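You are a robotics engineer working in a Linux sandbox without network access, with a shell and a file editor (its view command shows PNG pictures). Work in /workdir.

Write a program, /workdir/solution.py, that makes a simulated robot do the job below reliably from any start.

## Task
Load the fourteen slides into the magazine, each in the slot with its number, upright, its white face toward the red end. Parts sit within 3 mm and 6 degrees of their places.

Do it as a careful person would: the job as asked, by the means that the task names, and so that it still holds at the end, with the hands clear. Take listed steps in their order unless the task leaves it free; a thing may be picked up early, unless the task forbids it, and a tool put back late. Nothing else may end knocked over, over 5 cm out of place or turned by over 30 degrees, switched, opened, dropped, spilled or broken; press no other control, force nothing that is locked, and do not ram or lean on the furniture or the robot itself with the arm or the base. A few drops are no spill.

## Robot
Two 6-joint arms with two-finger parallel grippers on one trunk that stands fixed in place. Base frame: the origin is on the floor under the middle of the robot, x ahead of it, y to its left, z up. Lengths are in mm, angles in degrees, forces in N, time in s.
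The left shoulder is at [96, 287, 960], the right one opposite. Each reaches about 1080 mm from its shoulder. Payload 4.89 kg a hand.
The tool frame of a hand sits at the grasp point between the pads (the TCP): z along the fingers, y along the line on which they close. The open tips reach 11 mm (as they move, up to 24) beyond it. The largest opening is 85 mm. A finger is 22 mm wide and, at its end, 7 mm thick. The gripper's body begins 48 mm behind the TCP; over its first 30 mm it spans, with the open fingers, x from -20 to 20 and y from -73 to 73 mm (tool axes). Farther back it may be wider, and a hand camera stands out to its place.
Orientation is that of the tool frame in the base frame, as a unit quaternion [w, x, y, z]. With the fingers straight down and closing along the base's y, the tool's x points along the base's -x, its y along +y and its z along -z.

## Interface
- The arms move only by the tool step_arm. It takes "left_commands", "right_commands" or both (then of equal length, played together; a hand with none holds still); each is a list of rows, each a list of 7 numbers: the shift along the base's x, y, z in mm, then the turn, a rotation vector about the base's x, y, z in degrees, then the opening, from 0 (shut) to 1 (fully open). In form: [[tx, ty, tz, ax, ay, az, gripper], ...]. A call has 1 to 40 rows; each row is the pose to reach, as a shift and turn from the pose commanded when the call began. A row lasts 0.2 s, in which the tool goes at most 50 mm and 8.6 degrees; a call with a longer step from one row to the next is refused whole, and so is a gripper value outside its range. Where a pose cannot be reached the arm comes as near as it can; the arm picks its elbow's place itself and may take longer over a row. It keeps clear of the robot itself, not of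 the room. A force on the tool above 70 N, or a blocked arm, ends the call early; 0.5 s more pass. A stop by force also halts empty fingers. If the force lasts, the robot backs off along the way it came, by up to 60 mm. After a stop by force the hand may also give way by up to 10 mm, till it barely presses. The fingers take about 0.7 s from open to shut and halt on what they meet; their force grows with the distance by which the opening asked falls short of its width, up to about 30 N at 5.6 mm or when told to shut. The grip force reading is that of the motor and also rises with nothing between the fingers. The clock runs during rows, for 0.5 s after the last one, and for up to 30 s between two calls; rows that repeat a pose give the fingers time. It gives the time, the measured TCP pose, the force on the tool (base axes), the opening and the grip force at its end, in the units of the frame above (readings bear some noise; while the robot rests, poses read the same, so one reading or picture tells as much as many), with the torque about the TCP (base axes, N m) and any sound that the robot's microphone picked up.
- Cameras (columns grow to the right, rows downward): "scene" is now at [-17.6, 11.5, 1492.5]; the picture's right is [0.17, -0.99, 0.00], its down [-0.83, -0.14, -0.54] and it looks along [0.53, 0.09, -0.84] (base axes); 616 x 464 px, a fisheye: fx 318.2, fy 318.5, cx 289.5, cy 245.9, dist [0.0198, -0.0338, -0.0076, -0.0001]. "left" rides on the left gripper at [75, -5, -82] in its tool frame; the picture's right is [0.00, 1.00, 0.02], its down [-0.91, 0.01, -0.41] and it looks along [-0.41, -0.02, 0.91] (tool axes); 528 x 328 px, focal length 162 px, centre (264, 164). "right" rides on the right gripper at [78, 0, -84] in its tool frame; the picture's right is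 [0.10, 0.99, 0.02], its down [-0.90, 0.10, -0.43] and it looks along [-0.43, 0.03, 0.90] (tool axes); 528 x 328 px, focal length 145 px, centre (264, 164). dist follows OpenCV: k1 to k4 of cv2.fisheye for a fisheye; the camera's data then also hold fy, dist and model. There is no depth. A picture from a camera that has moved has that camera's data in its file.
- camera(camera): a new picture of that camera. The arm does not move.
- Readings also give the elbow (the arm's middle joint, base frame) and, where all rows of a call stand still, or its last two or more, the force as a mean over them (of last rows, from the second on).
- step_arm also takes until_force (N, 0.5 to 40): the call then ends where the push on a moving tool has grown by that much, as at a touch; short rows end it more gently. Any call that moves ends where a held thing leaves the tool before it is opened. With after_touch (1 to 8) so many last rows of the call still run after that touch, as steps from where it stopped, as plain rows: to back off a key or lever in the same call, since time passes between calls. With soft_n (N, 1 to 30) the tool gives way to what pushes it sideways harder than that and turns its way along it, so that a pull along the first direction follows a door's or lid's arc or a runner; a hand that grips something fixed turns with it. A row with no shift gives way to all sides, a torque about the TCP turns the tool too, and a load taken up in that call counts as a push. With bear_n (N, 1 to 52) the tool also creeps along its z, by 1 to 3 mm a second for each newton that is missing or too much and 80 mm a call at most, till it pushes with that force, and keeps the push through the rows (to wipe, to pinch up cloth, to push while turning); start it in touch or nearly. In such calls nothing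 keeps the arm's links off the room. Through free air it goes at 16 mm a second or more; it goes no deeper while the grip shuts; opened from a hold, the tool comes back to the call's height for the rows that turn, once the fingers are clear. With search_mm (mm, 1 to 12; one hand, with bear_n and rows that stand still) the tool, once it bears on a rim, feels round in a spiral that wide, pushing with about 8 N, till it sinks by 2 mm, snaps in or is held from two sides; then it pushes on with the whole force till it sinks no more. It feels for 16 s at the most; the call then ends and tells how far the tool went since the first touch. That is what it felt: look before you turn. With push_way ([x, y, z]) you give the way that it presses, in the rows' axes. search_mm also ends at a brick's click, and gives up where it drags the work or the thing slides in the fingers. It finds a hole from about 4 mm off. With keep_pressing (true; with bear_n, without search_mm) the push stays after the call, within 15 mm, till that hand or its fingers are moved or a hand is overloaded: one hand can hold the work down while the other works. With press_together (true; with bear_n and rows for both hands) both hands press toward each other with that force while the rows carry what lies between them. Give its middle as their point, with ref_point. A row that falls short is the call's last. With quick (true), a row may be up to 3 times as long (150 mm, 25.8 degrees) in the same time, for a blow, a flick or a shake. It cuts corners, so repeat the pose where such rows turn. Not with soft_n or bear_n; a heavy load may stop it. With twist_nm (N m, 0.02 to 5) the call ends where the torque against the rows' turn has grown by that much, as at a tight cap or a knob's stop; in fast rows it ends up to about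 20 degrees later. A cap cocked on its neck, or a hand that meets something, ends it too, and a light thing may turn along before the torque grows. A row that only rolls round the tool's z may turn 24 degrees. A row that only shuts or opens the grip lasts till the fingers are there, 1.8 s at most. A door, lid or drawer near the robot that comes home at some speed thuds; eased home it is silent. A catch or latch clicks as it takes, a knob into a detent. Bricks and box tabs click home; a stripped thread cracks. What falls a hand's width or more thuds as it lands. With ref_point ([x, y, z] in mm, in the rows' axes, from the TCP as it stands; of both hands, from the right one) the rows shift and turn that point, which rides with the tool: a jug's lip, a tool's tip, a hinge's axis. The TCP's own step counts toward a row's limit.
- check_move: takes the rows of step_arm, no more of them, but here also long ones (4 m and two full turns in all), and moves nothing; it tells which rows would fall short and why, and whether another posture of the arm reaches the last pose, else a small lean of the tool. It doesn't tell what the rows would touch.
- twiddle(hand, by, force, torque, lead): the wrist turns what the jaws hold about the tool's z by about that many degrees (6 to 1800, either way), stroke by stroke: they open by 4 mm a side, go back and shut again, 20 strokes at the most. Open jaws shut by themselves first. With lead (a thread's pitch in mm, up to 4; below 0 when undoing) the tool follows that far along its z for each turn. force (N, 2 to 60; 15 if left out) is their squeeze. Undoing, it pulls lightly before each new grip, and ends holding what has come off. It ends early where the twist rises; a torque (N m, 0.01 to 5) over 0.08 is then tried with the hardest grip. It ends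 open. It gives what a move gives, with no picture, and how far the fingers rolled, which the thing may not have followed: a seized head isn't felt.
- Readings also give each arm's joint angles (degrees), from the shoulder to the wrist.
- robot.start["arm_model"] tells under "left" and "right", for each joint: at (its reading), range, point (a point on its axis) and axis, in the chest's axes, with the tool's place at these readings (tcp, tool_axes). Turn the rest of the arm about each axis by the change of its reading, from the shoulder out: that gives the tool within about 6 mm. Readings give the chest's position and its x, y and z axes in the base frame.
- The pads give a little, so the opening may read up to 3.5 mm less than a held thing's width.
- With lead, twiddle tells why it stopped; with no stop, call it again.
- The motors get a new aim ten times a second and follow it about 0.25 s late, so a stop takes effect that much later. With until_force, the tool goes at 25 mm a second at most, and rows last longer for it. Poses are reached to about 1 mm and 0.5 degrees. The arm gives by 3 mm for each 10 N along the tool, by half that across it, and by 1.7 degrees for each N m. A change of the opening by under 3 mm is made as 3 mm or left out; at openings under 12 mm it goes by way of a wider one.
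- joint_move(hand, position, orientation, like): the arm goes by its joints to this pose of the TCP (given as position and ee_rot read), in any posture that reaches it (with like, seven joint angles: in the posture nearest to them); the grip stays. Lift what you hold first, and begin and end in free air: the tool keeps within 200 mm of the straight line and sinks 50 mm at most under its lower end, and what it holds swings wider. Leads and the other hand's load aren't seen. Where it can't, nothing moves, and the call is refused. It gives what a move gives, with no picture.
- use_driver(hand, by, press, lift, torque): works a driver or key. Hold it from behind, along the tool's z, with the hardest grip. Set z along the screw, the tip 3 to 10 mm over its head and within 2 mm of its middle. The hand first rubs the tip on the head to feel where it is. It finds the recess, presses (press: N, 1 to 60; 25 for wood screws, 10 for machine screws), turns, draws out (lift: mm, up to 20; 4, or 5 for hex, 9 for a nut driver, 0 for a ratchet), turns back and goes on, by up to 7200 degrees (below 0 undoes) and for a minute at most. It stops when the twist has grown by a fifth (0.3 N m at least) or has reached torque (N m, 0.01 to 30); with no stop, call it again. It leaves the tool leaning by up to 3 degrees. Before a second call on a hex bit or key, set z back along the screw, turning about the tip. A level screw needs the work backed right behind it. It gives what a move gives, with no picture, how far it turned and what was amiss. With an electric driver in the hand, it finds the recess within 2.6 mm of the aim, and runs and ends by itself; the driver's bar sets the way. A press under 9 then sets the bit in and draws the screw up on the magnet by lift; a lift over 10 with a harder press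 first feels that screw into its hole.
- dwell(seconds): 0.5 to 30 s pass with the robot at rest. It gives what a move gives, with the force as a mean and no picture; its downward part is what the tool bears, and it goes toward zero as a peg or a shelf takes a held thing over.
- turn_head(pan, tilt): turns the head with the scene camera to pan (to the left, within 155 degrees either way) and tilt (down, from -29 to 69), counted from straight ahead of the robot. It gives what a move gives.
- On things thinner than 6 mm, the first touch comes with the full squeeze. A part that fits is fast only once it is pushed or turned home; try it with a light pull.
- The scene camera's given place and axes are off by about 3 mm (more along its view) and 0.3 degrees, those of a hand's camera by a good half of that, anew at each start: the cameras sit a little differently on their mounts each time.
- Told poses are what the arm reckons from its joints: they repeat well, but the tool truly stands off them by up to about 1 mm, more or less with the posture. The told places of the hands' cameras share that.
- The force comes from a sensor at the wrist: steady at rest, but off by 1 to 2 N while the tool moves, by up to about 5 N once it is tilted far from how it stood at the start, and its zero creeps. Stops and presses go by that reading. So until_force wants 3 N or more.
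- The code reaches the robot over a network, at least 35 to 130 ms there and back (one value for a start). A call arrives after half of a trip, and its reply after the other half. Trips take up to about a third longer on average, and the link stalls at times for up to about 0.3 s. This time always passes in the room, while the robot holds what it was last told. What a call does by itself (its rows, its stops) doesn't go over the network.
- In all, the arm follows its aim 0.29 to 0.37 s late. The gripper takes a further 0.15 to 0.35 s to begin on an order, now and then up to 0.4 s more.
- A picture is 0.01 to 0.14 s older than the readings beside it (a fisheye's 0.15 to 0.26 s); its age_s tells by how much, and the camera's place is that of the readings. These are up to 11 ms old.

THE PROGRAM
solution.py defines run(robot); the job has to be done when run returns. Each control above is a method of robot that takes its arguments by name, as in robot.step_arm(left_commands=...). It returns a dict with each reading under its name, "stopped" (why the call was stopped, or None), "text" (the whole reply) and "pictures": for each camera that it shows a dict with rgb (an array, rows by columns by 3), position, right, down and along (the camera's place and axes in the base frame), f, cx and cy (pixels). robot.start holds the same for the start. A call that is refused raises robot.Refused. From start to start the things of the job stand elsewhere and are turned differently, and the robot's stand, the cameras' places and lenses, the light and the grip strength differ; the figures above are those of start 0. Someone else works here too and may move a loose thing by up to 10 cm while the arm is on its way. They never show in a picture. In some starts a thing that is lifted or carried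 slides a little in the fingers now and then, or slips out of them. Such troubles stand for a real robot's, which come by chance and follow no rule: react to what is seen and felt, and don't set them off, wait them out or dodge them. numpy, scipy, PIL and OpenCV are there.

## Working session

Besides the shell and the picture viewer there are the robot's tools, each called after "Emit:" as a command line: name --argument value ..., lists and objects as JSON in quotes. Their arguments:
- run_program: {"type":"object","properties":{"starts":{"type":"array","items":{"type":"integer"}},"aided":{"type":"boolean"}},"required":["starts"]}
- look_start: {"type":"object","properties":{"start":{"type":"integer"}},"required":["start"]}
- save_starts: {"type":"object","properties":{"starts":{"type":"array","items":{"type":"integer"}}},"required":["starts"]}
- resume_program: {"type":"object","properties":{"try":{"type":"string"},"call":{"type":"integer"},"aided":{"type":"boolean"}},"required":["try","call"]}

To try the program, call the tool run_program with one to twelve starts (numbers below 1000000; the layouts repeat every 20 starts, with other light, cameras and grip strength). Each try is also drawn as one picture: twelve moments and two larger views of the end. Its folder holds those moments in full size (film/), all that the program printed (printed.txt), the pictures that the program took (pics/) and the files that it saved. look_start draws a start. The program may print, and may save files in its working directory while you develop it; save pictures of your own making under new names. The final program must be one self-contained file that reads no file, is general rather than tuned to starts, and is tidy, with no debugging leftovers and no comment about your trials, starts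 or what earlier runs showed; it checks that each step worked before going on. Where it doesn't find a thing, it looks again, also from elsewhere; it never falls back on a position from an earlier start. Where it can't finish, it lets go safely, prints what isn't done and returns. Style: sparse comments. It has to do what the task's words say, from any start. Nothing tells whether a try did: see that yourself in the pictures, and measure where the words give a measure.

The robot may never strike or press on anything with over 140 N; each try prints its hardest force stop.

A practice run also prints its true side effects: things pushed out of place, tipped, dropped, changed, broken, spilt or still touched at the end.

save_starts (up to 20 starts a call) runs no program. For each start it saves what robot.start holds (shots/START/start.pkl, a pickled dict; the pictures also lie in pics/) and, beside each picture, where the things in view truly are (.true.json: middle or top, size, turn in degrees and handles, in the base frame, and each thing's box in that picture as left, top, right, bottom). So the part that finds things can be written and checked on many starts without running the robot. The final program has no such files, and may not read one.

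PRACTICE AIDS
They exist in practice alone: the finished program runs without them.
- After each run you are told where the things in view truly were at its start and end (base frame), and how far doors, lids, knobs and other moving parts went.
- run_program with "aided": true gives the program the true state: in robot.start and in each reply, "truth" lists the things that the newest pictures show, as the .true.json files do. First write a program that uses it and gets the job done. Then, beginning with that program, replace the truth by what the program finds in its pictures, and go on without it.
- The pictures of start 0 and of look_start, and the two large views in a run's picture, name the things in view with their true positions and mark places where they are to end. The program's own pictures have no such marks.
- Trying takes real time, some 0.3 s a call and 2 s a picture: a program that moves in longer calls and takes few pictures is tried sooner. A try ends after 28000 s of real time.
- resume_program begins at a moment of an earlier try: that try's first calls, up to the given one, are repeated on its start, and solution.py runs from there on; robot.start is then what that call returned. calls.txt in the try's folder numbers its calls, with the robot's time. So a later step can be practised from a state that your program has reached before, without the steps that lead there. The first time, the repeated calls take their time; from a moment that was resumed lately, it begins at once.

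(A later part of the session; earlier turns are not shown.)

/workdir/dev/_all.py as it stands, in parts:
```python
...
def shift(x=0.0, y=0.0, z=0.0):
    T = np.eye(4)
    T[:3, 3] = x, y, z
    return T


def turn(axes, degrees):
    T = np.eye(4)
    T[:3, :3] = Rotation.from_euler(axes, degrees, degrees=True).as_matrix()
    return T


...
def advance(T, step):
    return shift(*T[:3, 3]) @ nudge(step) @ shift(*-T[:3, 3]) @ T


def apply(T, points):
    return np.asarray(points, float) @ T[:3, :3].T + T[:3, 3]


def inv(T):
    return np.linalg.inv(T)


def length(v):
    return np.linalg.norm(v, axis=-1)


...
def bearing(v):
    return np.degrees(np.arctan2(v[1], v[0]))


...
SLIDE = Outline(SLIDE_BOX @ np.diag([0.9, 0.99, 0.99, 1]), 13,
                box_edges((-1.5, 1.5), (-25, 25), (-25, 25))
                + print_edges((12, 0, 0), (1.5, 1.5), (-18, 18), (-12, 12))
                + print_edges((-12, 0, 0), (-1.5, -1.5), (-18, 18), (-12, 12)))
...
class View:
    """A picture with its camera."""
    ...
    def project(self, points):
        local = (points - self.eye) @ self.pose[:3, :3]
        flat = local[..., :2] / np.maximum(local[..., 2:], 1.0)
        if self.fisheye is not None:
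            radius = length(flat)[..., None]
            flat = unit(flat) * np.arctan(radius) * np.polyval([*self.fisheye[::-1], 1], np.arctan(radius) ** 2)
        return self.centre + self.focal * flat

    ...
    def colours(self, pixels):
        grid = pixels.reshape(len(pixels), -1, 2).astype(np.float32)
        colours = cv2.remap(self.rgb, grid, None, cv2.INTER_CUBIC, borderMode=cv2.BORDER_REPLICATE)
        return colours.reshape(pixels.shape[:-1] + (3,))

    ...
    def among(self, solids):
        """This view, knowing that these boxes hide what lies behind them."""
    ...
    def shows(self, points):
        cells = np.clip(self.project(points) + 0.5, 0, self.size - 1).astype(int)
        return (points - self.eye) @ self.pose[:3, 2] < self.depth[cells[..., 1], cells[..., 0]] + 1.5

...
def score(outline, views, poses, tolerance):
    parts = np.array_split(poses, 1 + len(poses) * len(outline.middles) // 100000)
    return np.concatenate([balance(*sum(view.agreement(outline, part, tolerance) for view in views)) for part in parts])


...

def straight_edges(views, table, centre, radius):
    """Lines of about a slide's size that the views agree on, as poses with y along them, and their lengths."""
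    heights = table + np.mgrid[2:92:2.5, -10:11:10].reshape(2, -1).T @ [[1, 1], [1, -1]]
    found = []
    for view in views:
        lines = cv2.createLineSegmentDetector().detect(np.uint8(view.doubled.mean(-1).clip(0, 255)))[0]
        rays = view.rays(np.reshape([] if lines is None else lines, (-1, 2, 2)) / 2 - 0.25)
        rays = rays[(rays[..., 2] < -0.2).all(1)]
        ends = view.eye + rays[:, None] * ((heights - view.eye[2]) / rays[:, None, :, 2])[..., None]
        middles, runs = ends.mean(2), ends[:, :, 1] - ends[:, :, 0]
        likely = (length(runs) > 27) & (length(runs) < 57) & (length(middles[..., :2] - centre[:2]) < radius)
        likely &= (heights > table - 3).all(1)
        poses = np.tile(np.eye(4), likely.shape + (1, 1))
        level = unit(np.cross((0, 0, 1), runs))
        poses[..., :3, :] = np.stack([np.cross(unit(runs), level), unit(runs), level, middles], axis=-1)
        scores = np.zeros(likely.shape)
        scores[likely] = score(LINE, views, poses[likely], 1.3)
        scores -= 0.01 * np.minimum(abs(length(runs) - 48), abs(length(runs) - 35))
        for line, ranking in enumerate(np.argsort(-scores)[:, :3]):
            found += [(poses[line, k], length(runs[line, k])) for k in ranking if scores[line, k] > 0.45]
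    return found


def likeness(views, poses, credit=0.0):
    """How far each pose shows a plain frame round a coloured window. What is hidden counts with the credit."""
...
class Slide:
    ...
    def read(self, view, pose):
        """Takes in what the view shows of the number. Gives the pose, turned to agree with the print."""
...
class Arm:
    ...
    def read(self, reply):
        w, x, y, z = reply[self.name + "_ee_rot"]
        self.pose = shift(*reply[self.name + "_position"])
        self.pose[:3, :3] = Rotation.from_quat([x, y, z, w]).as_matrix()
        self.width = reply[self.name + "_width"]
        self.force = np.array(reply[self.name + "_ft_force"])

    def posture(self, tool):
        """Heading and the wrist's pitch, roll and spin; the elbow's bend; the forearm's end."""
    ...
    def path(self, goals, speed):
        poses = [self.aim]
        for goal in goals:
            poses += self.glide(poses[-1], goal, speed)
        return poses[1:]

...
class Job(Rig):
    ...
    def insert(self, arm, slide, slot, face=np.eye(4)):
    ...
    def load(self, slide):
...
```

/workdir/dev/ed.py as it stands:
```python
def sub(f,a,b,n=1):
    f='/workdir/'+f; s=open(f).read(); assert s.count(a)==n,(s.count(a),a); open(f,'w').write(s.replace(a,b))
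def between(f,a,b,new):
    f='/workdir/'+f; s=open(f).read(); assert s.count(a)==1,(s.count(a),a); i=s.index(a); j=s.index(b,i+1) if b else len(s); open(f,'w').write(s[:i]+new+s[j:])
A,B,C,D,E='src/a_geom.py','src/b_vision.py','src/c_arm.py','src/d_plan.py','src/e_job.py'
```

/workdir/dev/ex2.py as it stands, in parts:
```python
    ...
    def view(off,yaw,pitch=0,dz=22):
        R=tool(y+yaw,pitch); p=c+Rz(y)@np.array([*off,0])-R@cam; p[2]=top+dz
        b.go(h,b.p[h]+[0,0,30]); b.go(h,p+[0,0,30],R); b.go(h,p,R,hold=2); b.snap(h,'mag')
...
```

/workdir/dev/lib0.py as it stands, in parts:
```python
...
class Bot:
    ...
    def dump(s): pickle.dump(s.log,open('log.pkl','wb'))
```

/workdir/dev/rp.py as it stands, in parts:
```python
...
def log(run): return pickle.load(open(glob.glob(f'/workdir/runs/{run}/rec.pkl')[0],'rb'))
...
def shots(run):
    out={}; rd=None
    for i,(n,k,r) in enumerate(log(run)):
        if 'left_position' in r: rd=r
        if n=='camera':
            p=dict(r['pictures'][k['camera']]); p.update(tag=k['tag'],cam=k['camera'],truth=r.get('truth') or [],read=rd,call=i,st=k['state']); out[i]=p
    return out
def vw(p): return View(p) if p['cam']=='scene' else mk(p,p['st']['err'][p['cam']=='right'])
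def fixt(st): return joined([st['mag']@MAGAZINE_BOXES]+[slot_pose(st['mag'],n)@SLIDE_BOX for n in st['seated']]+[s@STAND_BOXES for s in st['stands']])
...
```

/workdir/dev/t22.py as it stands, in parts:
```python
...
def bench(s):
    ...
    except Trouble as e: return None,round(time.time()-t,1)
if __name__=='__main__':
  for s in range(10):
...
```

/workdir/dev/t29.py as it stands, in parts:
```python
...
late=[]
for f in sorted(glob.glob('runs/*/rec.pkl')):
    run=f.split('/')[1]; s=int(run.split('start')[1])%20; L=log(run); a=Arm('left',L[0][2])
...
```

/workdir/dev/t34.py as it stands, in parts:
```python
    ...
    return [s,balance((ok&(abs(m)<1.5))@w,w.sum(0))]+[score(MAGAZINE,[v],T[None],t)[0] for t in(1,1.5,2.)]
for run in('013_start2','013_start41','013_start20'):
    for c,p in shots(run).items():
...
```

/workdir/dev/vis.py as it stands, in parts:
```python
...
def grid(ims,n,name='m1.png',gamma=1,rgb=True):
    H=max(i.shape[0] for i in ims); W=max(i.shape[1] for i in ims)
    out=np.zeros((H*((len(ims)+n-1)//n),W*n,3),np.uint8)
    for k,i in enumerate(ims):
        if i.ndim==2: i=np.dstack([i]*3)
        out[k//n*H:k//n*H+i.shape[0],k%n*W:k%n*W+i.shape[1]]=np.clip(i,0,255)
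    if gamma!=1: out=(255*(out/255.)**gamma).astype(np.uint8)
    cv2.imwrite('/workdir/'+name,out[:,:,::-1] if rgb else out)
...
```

View /workdir/m1.png

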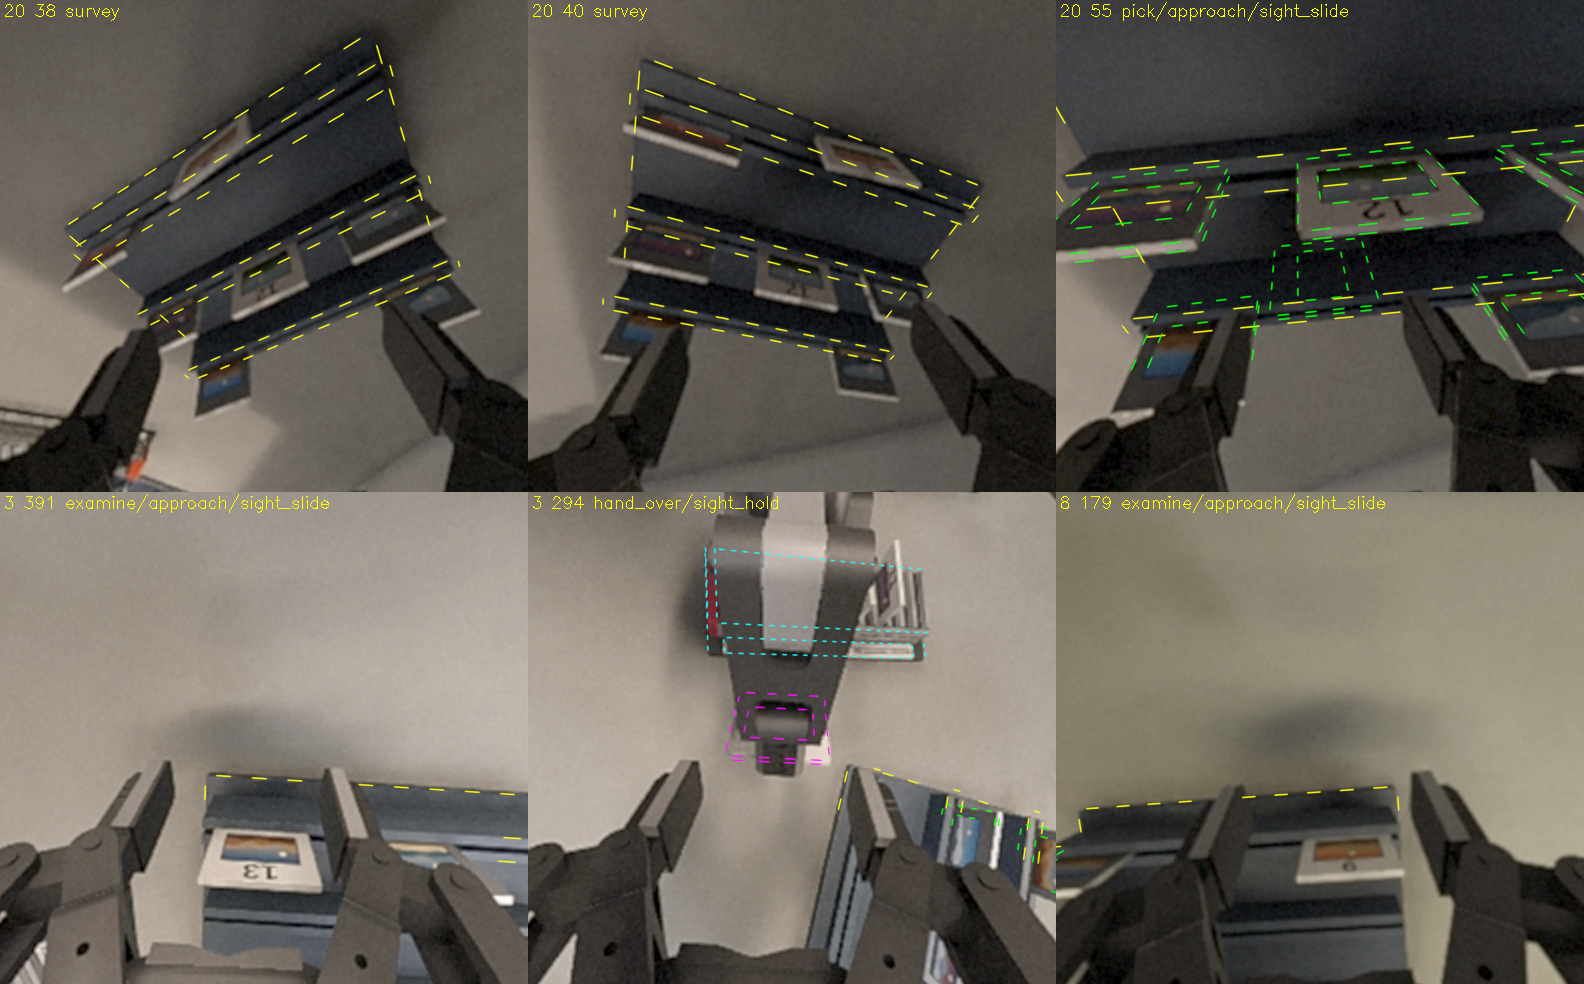

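```bash
cd /workdir && cat > dev/t37.py <<'EOF'
from rp import *
for run in sys.argv[1:]:
    L=log(run); a=Arm('left',L[0][2]); seen=set()
    print('start',a.posture(a.pose)[0].round(),L[0][2]['left_elbow'],L[0][2]['left_joint angles'])
    for i,(n,k,r) in enumerate(L):
        if 'blocked' in (r.get('stopped') or ''):
            a.read(r); ps=a.posture(a.pose); key=tuple((ps[2]/20).round())
            if key in seen: continue
            seen.add(key); prev=[x[2] for x in L[:i] if 'left_position' in x[2]][-1]; b=Arm('left',L[0][2]); b.read(prev); g=advance(b.pose,k['left_commands'][-1][:6])
            print(i,k['tag'],'at',ps[0].round(),round(ps[1]),ps[2].round(),r['left_elbow'],r['left_joint angles'],'goal',a.posture(g)[0].round(),a.posture(g)[2].round(),'mid',k['state']['middle'].round())
print(np.array(L[0][2]['arm_model']['left']['point'])+[0,0,960])
EOF
python dev/t37.py 009_start44 010_start44 014_start8 2>&1 | cut -c1-260; ls runs/014_start8/film
```

```text
start [-5.  0.  0.  5.] [104.9, 409.0, 1382.0] [5.4, 6.2, 0.0, 92.5, 98.7, 90.0, 5.3]
Traceback (most recent call last):
  File "/workdir/dev/t37.py", line 10, in <module>
    print(i,k['tag'],'at',ps[0].round(),round(ps[1]),ps[2].round(),r['left_elbow'],r['left_joint angles'],'goal',a.posture(g)[0].round(),a.posture(g)[2].round(),'mid',k['state']['middle'].round())
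                                                                                                                                                                       ~^^^^^^^^^
KeyError: 'state'
00_0s.png
01_47s.png
02_104s.png
03_225s.png
04_350s.png
05_544s.png
06_753s.png
07_935s.png
08_1158s.png
09_1588s.png
10_1955s.png
11_2327s.png
```

```bash
cd /workdir && sed -i "s/,'mid',k\['state'\]\['middle'\].round())/)/" dev/t37.py; python dev/t37.py 009_start44 010_start44 014_start8 2>&1 | cut -c1-260
```

```text
start [-5.  0.  0.  5.] [104.9, 409.0, 1382.0] [5.4, 6.2, 0.0, 92.5, 98.7, 90.0, 5.3]
190 flatheld at [  19.   17.  -41. -114.] 124 [ 374.  527. 1151.] [79.1, 419.0, 1385.0] [-18.9, 2.5, 0.0, 124.2, 109.4, 48.5, -113.8] goal [ 23.  -0.   0. -23.] [ 255.  503. 1252.]
start [-5.  0.  0.  5.] [104.9, 409.0, 1382.0] [5.4, 6.2, 0.0, 92.5, 98.7, 90.0, 5.3]
13  at [ 23. -34.  57.  52.] 143 [ 284.  517. 1054.] [95.0, 427.8, 1384.1] [-23.6, 4.7, 0.0, 143.0, 182.5, 147.3, 51.8] goal [ 39. -67.  48.  17.] [284. 605. 970.]
start [-5.  0. -0.  5.] [43.0, 415.1, 1385.1] [5.4, -2.3, 0.0, 108.4, 106.0, 90.0, 5.3]
428 search/survey/travel/park/cross/move at [ 6. -7. -1. -6.] 91 [ 501.  469. 1326.] [116.0, 419.0, 1380.8] [-6.4, 7.5, 0.0, 90.5, 105.0, 89.2, -6.0] goal [ 3.  0.  0. -3.] [ 363.  437. 1412.]
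655 search/survey/travel/park/cross/move at [ 6. -6. -0. -5.] 91 [ 491.  464. 1333.] [104.0, 417.9, 1382.9] [-6.1, 5.9, 0.0, 91.5, 103.6, 89.3, -5.8] goal [ 3.  0.  0. -3.] [ 362.  438. 1412.]
758 search/survey/travel/cross/move at [ 5. -5.  1.  0.] 95 [ 461.  452. 1336.] [72.8, 413.9, 1385.2] [-4.8, 1.7, 0.0, 95.5, 102.5, 91.3, 0.1] goal [  7. -22.   4.  11.] [ 730.  501. 1105.]
920 search/survey/travel/cross/move at [  6.  -1.  -1. -10.] 96 [ 439.  461. 1356.] [51.2, 412.0, 1385.2] [-6.2, -1.3, 0.0, 95.5, 95.7, 89.0, -10.0] goal [ 12. -10.  -6. -32.] [ 778.  572. 1101.]
1070 search/survey/travel/park/cross/move at [ 6. -5. -1. -5.] 92 [ 483.  461. 1340.] [95.1, 417.0, 1384.1] [-5.9, 4.6, 0.0, 91.8, 101.9, 89.2, -5.6] goal [ 4. -0. -0. -4.] [ 362.  439. 1412.]
1174 search/survey/travel/cross/move at [ 6. -4. -0. -5.] 96 [ 441.  459. 1348.] [54.0, 412.0, 1384.9] [-5.9, -0.9, 0.0, 96.3, 99.4, 89.7, -4.8] goal [ 10. -22.  -2.  -5.] [ 715.  535. 1106.]
[[  60.   420.   960. ]
 [  47.   282.6  960. ]
 [  47.   282.6  960. ]
 [  42.5  414.6 1384.7]
 [ 417.5  379.  1276. ]
 [ 405.5  252.6 1276. ]
 [ 504.9  243.1 1175.9]]
```

View /workdir/runs/014_start8/film/06_753s.png

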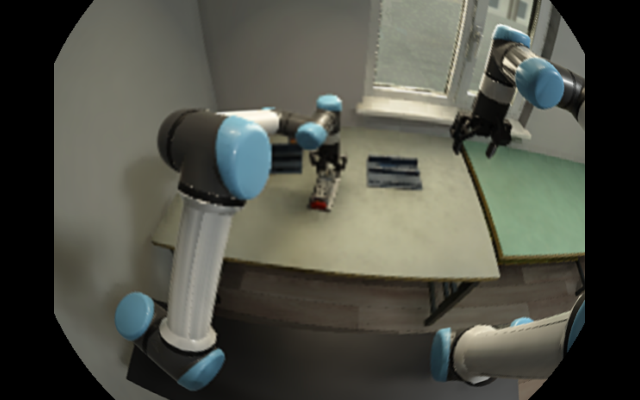

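```bash
cd /workdir && cat > dev/t38.py <<'EOF'
from t22 import *
ims=[]
for s in range(10):
    m=bench(s).middle; acc=[]
    for d in (0,20,40):
        v=View(pickle.load(open(f'shots/{s+d}/start.pkl','rb'))['pictures']['scene'])
        x,y=np.mgrid[300:-500:-4,800:-700:-4]; P=np.dstack([x,y,0*x])+m; c=v.colours(v.project(P))*v.shows(P)[...,None]; acc.append(c/c.mean()*90)
    im=np.mean(acc,0).clip(0,255).astype(np.uint8).copy()
    for yy in(600,700,-600): cv2.line(im,((800-yy)//4,150),((800-yy)//4,200),(255,0,0))
    cv2.line(im,(100,175),(140,175),(255,0,0)); cv2.putText(im,str(s),(180,20),0,.6,(255,255,0)); ims.append(im)
grid(ims,4,gamma=.7)
EOF
python dev/t38.py
```

```text
(no output)
```

View /workdir/m1.png

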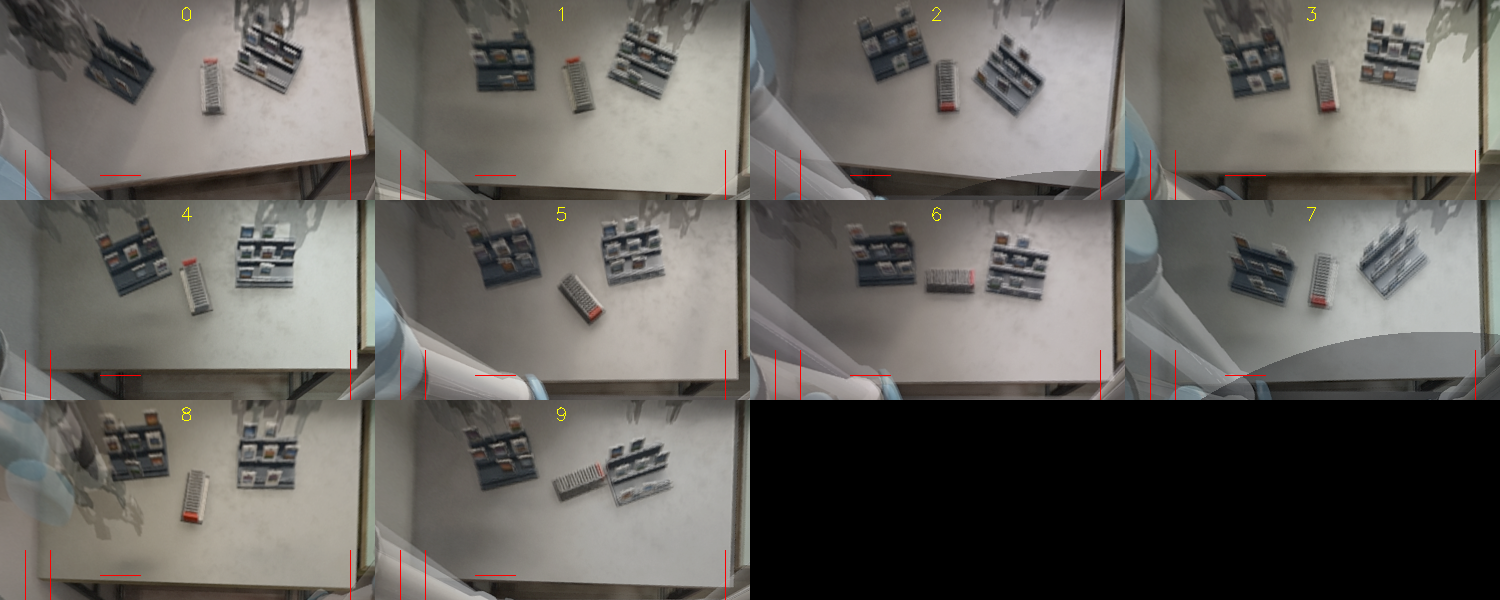

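```bash
cd /workdir && python - <<'EOF'
import sys; sys.path.insert(0,'/workdir/dev')
from ed import *
sub(B,'''def straight_edges(''','''def find_table_edge(view, middle):
    """A frame on the table's front edge before the middle of the work, with x toward it."""
    def contrast(frame):
        points = apply(frame, np.mgrid[-4:5:8, -400:401:10, :1].T[0])
        light = np.log(view.colours(view.project(points)).mean(-1).clip(0) + 10)
        return (np.diff(light)[:, 0].clip(-0.5, 0.5) * view.shows(points).all(1)).sum()

    frames = (shift(*middle) @ turn("z", yaw) @ shift(-x) for yaw in range(-16, 17) for x in range(300, 520, 4))
    return max(frames, key=contrast)


def straight_edges(''')
EOF
cat > dev/t39.py <<'EOF'
from t22 import *
from rp import *
for s in range(10):
    m=bench(s).middle; o=[]
    for d in (0,20,40):
        F=find_table_edge(View(pickle.load(open(f'shots/{s+d}/start.pkl','rb'))['pictures']['scene']),m); o.append((round(bearing(F[:3,0])),round(length(F[:3,3]-m))))
    print(s,o,'base',apply(inv(F),[60,420,0])[:2].round(),'corner',apply(F,[-115,385,0])[:2].round())
    for e,n in {4:[((79,419),(374,527)),((95,428),(284,517))],8:[((116,419),(501,469)),((51,412),(439,461))],0:[((-67,309),(232,558))]}.get(s,[]): print('   blocked',apply(inv(F),[[*e,0],[*n,0]])[:,:2].round().tolist())
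for run in('014_start3','014_start8','014_start25','014_start20'):
    p=[p for p in shots(run).values() if p['cam']=='scene'][1]; m=p['st']['middle']; F=find_table_edge(View(p),m); print(run,round(bearing(F[:3,0])),round(length(F[:3,3]-m)))
for c in (53,55):
    p=shots('014_start20')[c]; v=vw(p).among(fixt(p['st'])); q=min(p['st']['loose'],key=lambda q:q[2,3]); print([score(SLIDE,[v],q[None],t) for t in(1,2)],likeness([v],q[None],.7),v.colours(v.project(q[None,:3,3])))
EOF
python dev/t39.py
```

```text
0 [(7, 388), (6, 388), (7, 396)] base [-341.  349.] corner [279. 483.]
   blocked [[-480.0, 254.0], [-153.0, 465.0]]
1 [(-3, 448), (-3, 452), (-2, 448)] base [-194.  338.] corner [141. 465.]
2 [(-6, 392), (-5, 400), (-6, 392)] base [-248.  307.] corner [200. 484.]
3 [(0, 380), (0, 388), (0, 392)] base [-344.  347.] corner [289. 458.]
4 [(0, 376), (0, 376), (0, 368)] base [-297.  357.] corner [242. 448.]
   blocked [[-278.0, 356.0], [17.0, 464.0]]
   blocked [[-262.0, 365.0], [-73.0, 454.0]]
5 [(1, 428), (1, 420), (1, 416)] base [-180.  240.] corner [123. 566.]
6 [(0, 424), (0, 424), (0, 432)] base [-176.  319.] corner [121. 486.]
7 [(2, 424), (2, 420), (-14, 468)] base [-175.  190.] corner [165. 595.]
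8 [(-2, 432), (-2, 432), (-2, 432)] base [-321.  359.] corner [267. 439.]
   blocked [[-265.0, 360.0], [118.0, 423.0]]
   blocked [[-330.0, 351.0], [56.0, 413.0]]
9 [(-2, 428), (-2, 428), (-2, 428)] base [-197.  341.] corner [144. 461.]
014_start3 0 380
014_start8 -2 432
014_start25 0 428
014_start20 6 384
[array([0.41]), array([0.67])] [0.54] [[5.05 6.19 8.09]]
[array([0.39]), array([0.67])] [0.45] [[4.91 5.06 6.2 ]]
```

```bash
cd /workdir && cat > dev/t40.py <<'EOF'
from t22 import *
from rp import log
def frame(s):
    m=bench(s).middle; V=[View(pickle.load(open(f'shots/{s+d}/start.pkl','rb'))['pictures']['scene']) for d in (0,20)]
    def con(F,P):
        t=0
        for v in V:
            Q=apply(F,P); l=np.log(v.colours(v.project(Q)).mean(-1).clip(0)+10); t+=(np.diff(l)[:,0].clip(-.5,.5)*v.shows(Q).all(1)).sum()
        return t
    F=find_table_edge(V[0],m); F=max((F@turn('z',a)@shift(x) for a in np.arange(-2,2.1,.25) for x in range(-10,11,2)),key=lambda F:con(F,np.mgrid[-3:4:6,-550:401:10,:1].T[0]))
    y=max(range(-720,-560,2),key=lambda y:con(F@shift(0,y)@turn('z',90),np.mgrid[-3:4:6,-500:-10:10,:1].T[0])); print(s,round(bearing(F[:3,0]),1),y,end=' | ')
    return F@shift(0,y)
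if __name__=='__main__':
  FR={s:frame(s) for s in range(10)}; pickle.dump(FR,open('dev/frames.pkl','wb'))
  ims=[np.full((500,700,3),255,np.uint8) for _ in range(2)]; pxs=[lambda p:(int((p[0]+450)*1.5),int((1200-p[1])*1.5)),lambda p:(int((p[1]-900)*2.5),int((720-p[2])*1.5))]
  for x in range(-400,1,100): cv2.line(ims[0],pxs[0]((x,0)),pxs[0]((x,1200)),(220,)*3); cv2.putText(ims[0],str(x),pxs[0]((x,880)),0,.4,(0,0,0))
  for y in range(900,1200,50): cv2.line(ims[0],pxs[0]((-450,y)),pxs[0]((50,y)),(220,)*3); cv2.putText(ims[0],str(y),pxs[0]((-450,y)),0,.4,(0,0,0)); cv2.putText(ims[1],str(y),pxs[1]((0,y,400)),0,.4,(0,0,0))
  for z in range(450,720,50): cv2.putText(ims[1],str(z),pxs[1]((0,1150,z)),0,.4,(0,0,0))
  late=[]
  for f in sorted(glob.glob('runs/*/rec.pkl')):
    run=f.split('/')[1]; s=int(run.split('start')[1])%20
    if run=='013_start20': continue
    L=log(run); a=Arm('left',L[0][2])
    for i,(n,k,r) in enumerate(L):
        if 'left_elbow' not in r: continue
        a.read(r); e=np.array(r['left_elbow']); end=a.posture(a.pose)[2]; P=apply(inv(FR[s]),np.linspace(e,end,60)); P=P[P[:,2]>480]
        if 'blocked' in (r.get('stopped') or ''): late+=list(P); continue
        for p in P:
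            c=(0,0,255) if s==0 else (0,160,0); cv2.circle(ims[0],pxs[0](p),1,c,-1)
            if p[0]<-190: cv2.circle(ims[1],pxs[1](p),1,c,-1)
  for p in late:
    cv2.circle(ims[0],pxs[0](p),2,(255,0,0),-1)
    if p[0]<-190: cv2.circle(ims[1],pxs[1](p),2,(255,0,0),-1)
  grid(ims,2,gamma=1)
EOF
python dev/t40.py
```

```text
0 6.8 -622 | 1 -2.8 -670 | 2 -6.0 -658 | 3 0.0 -612 | 4 0.0 -628 | 5 0.7 -648 | 6 0.2 -654 | 7 1.5 -608 | 8 -1.7 -636 | 9 -2.0 -634 | 
```

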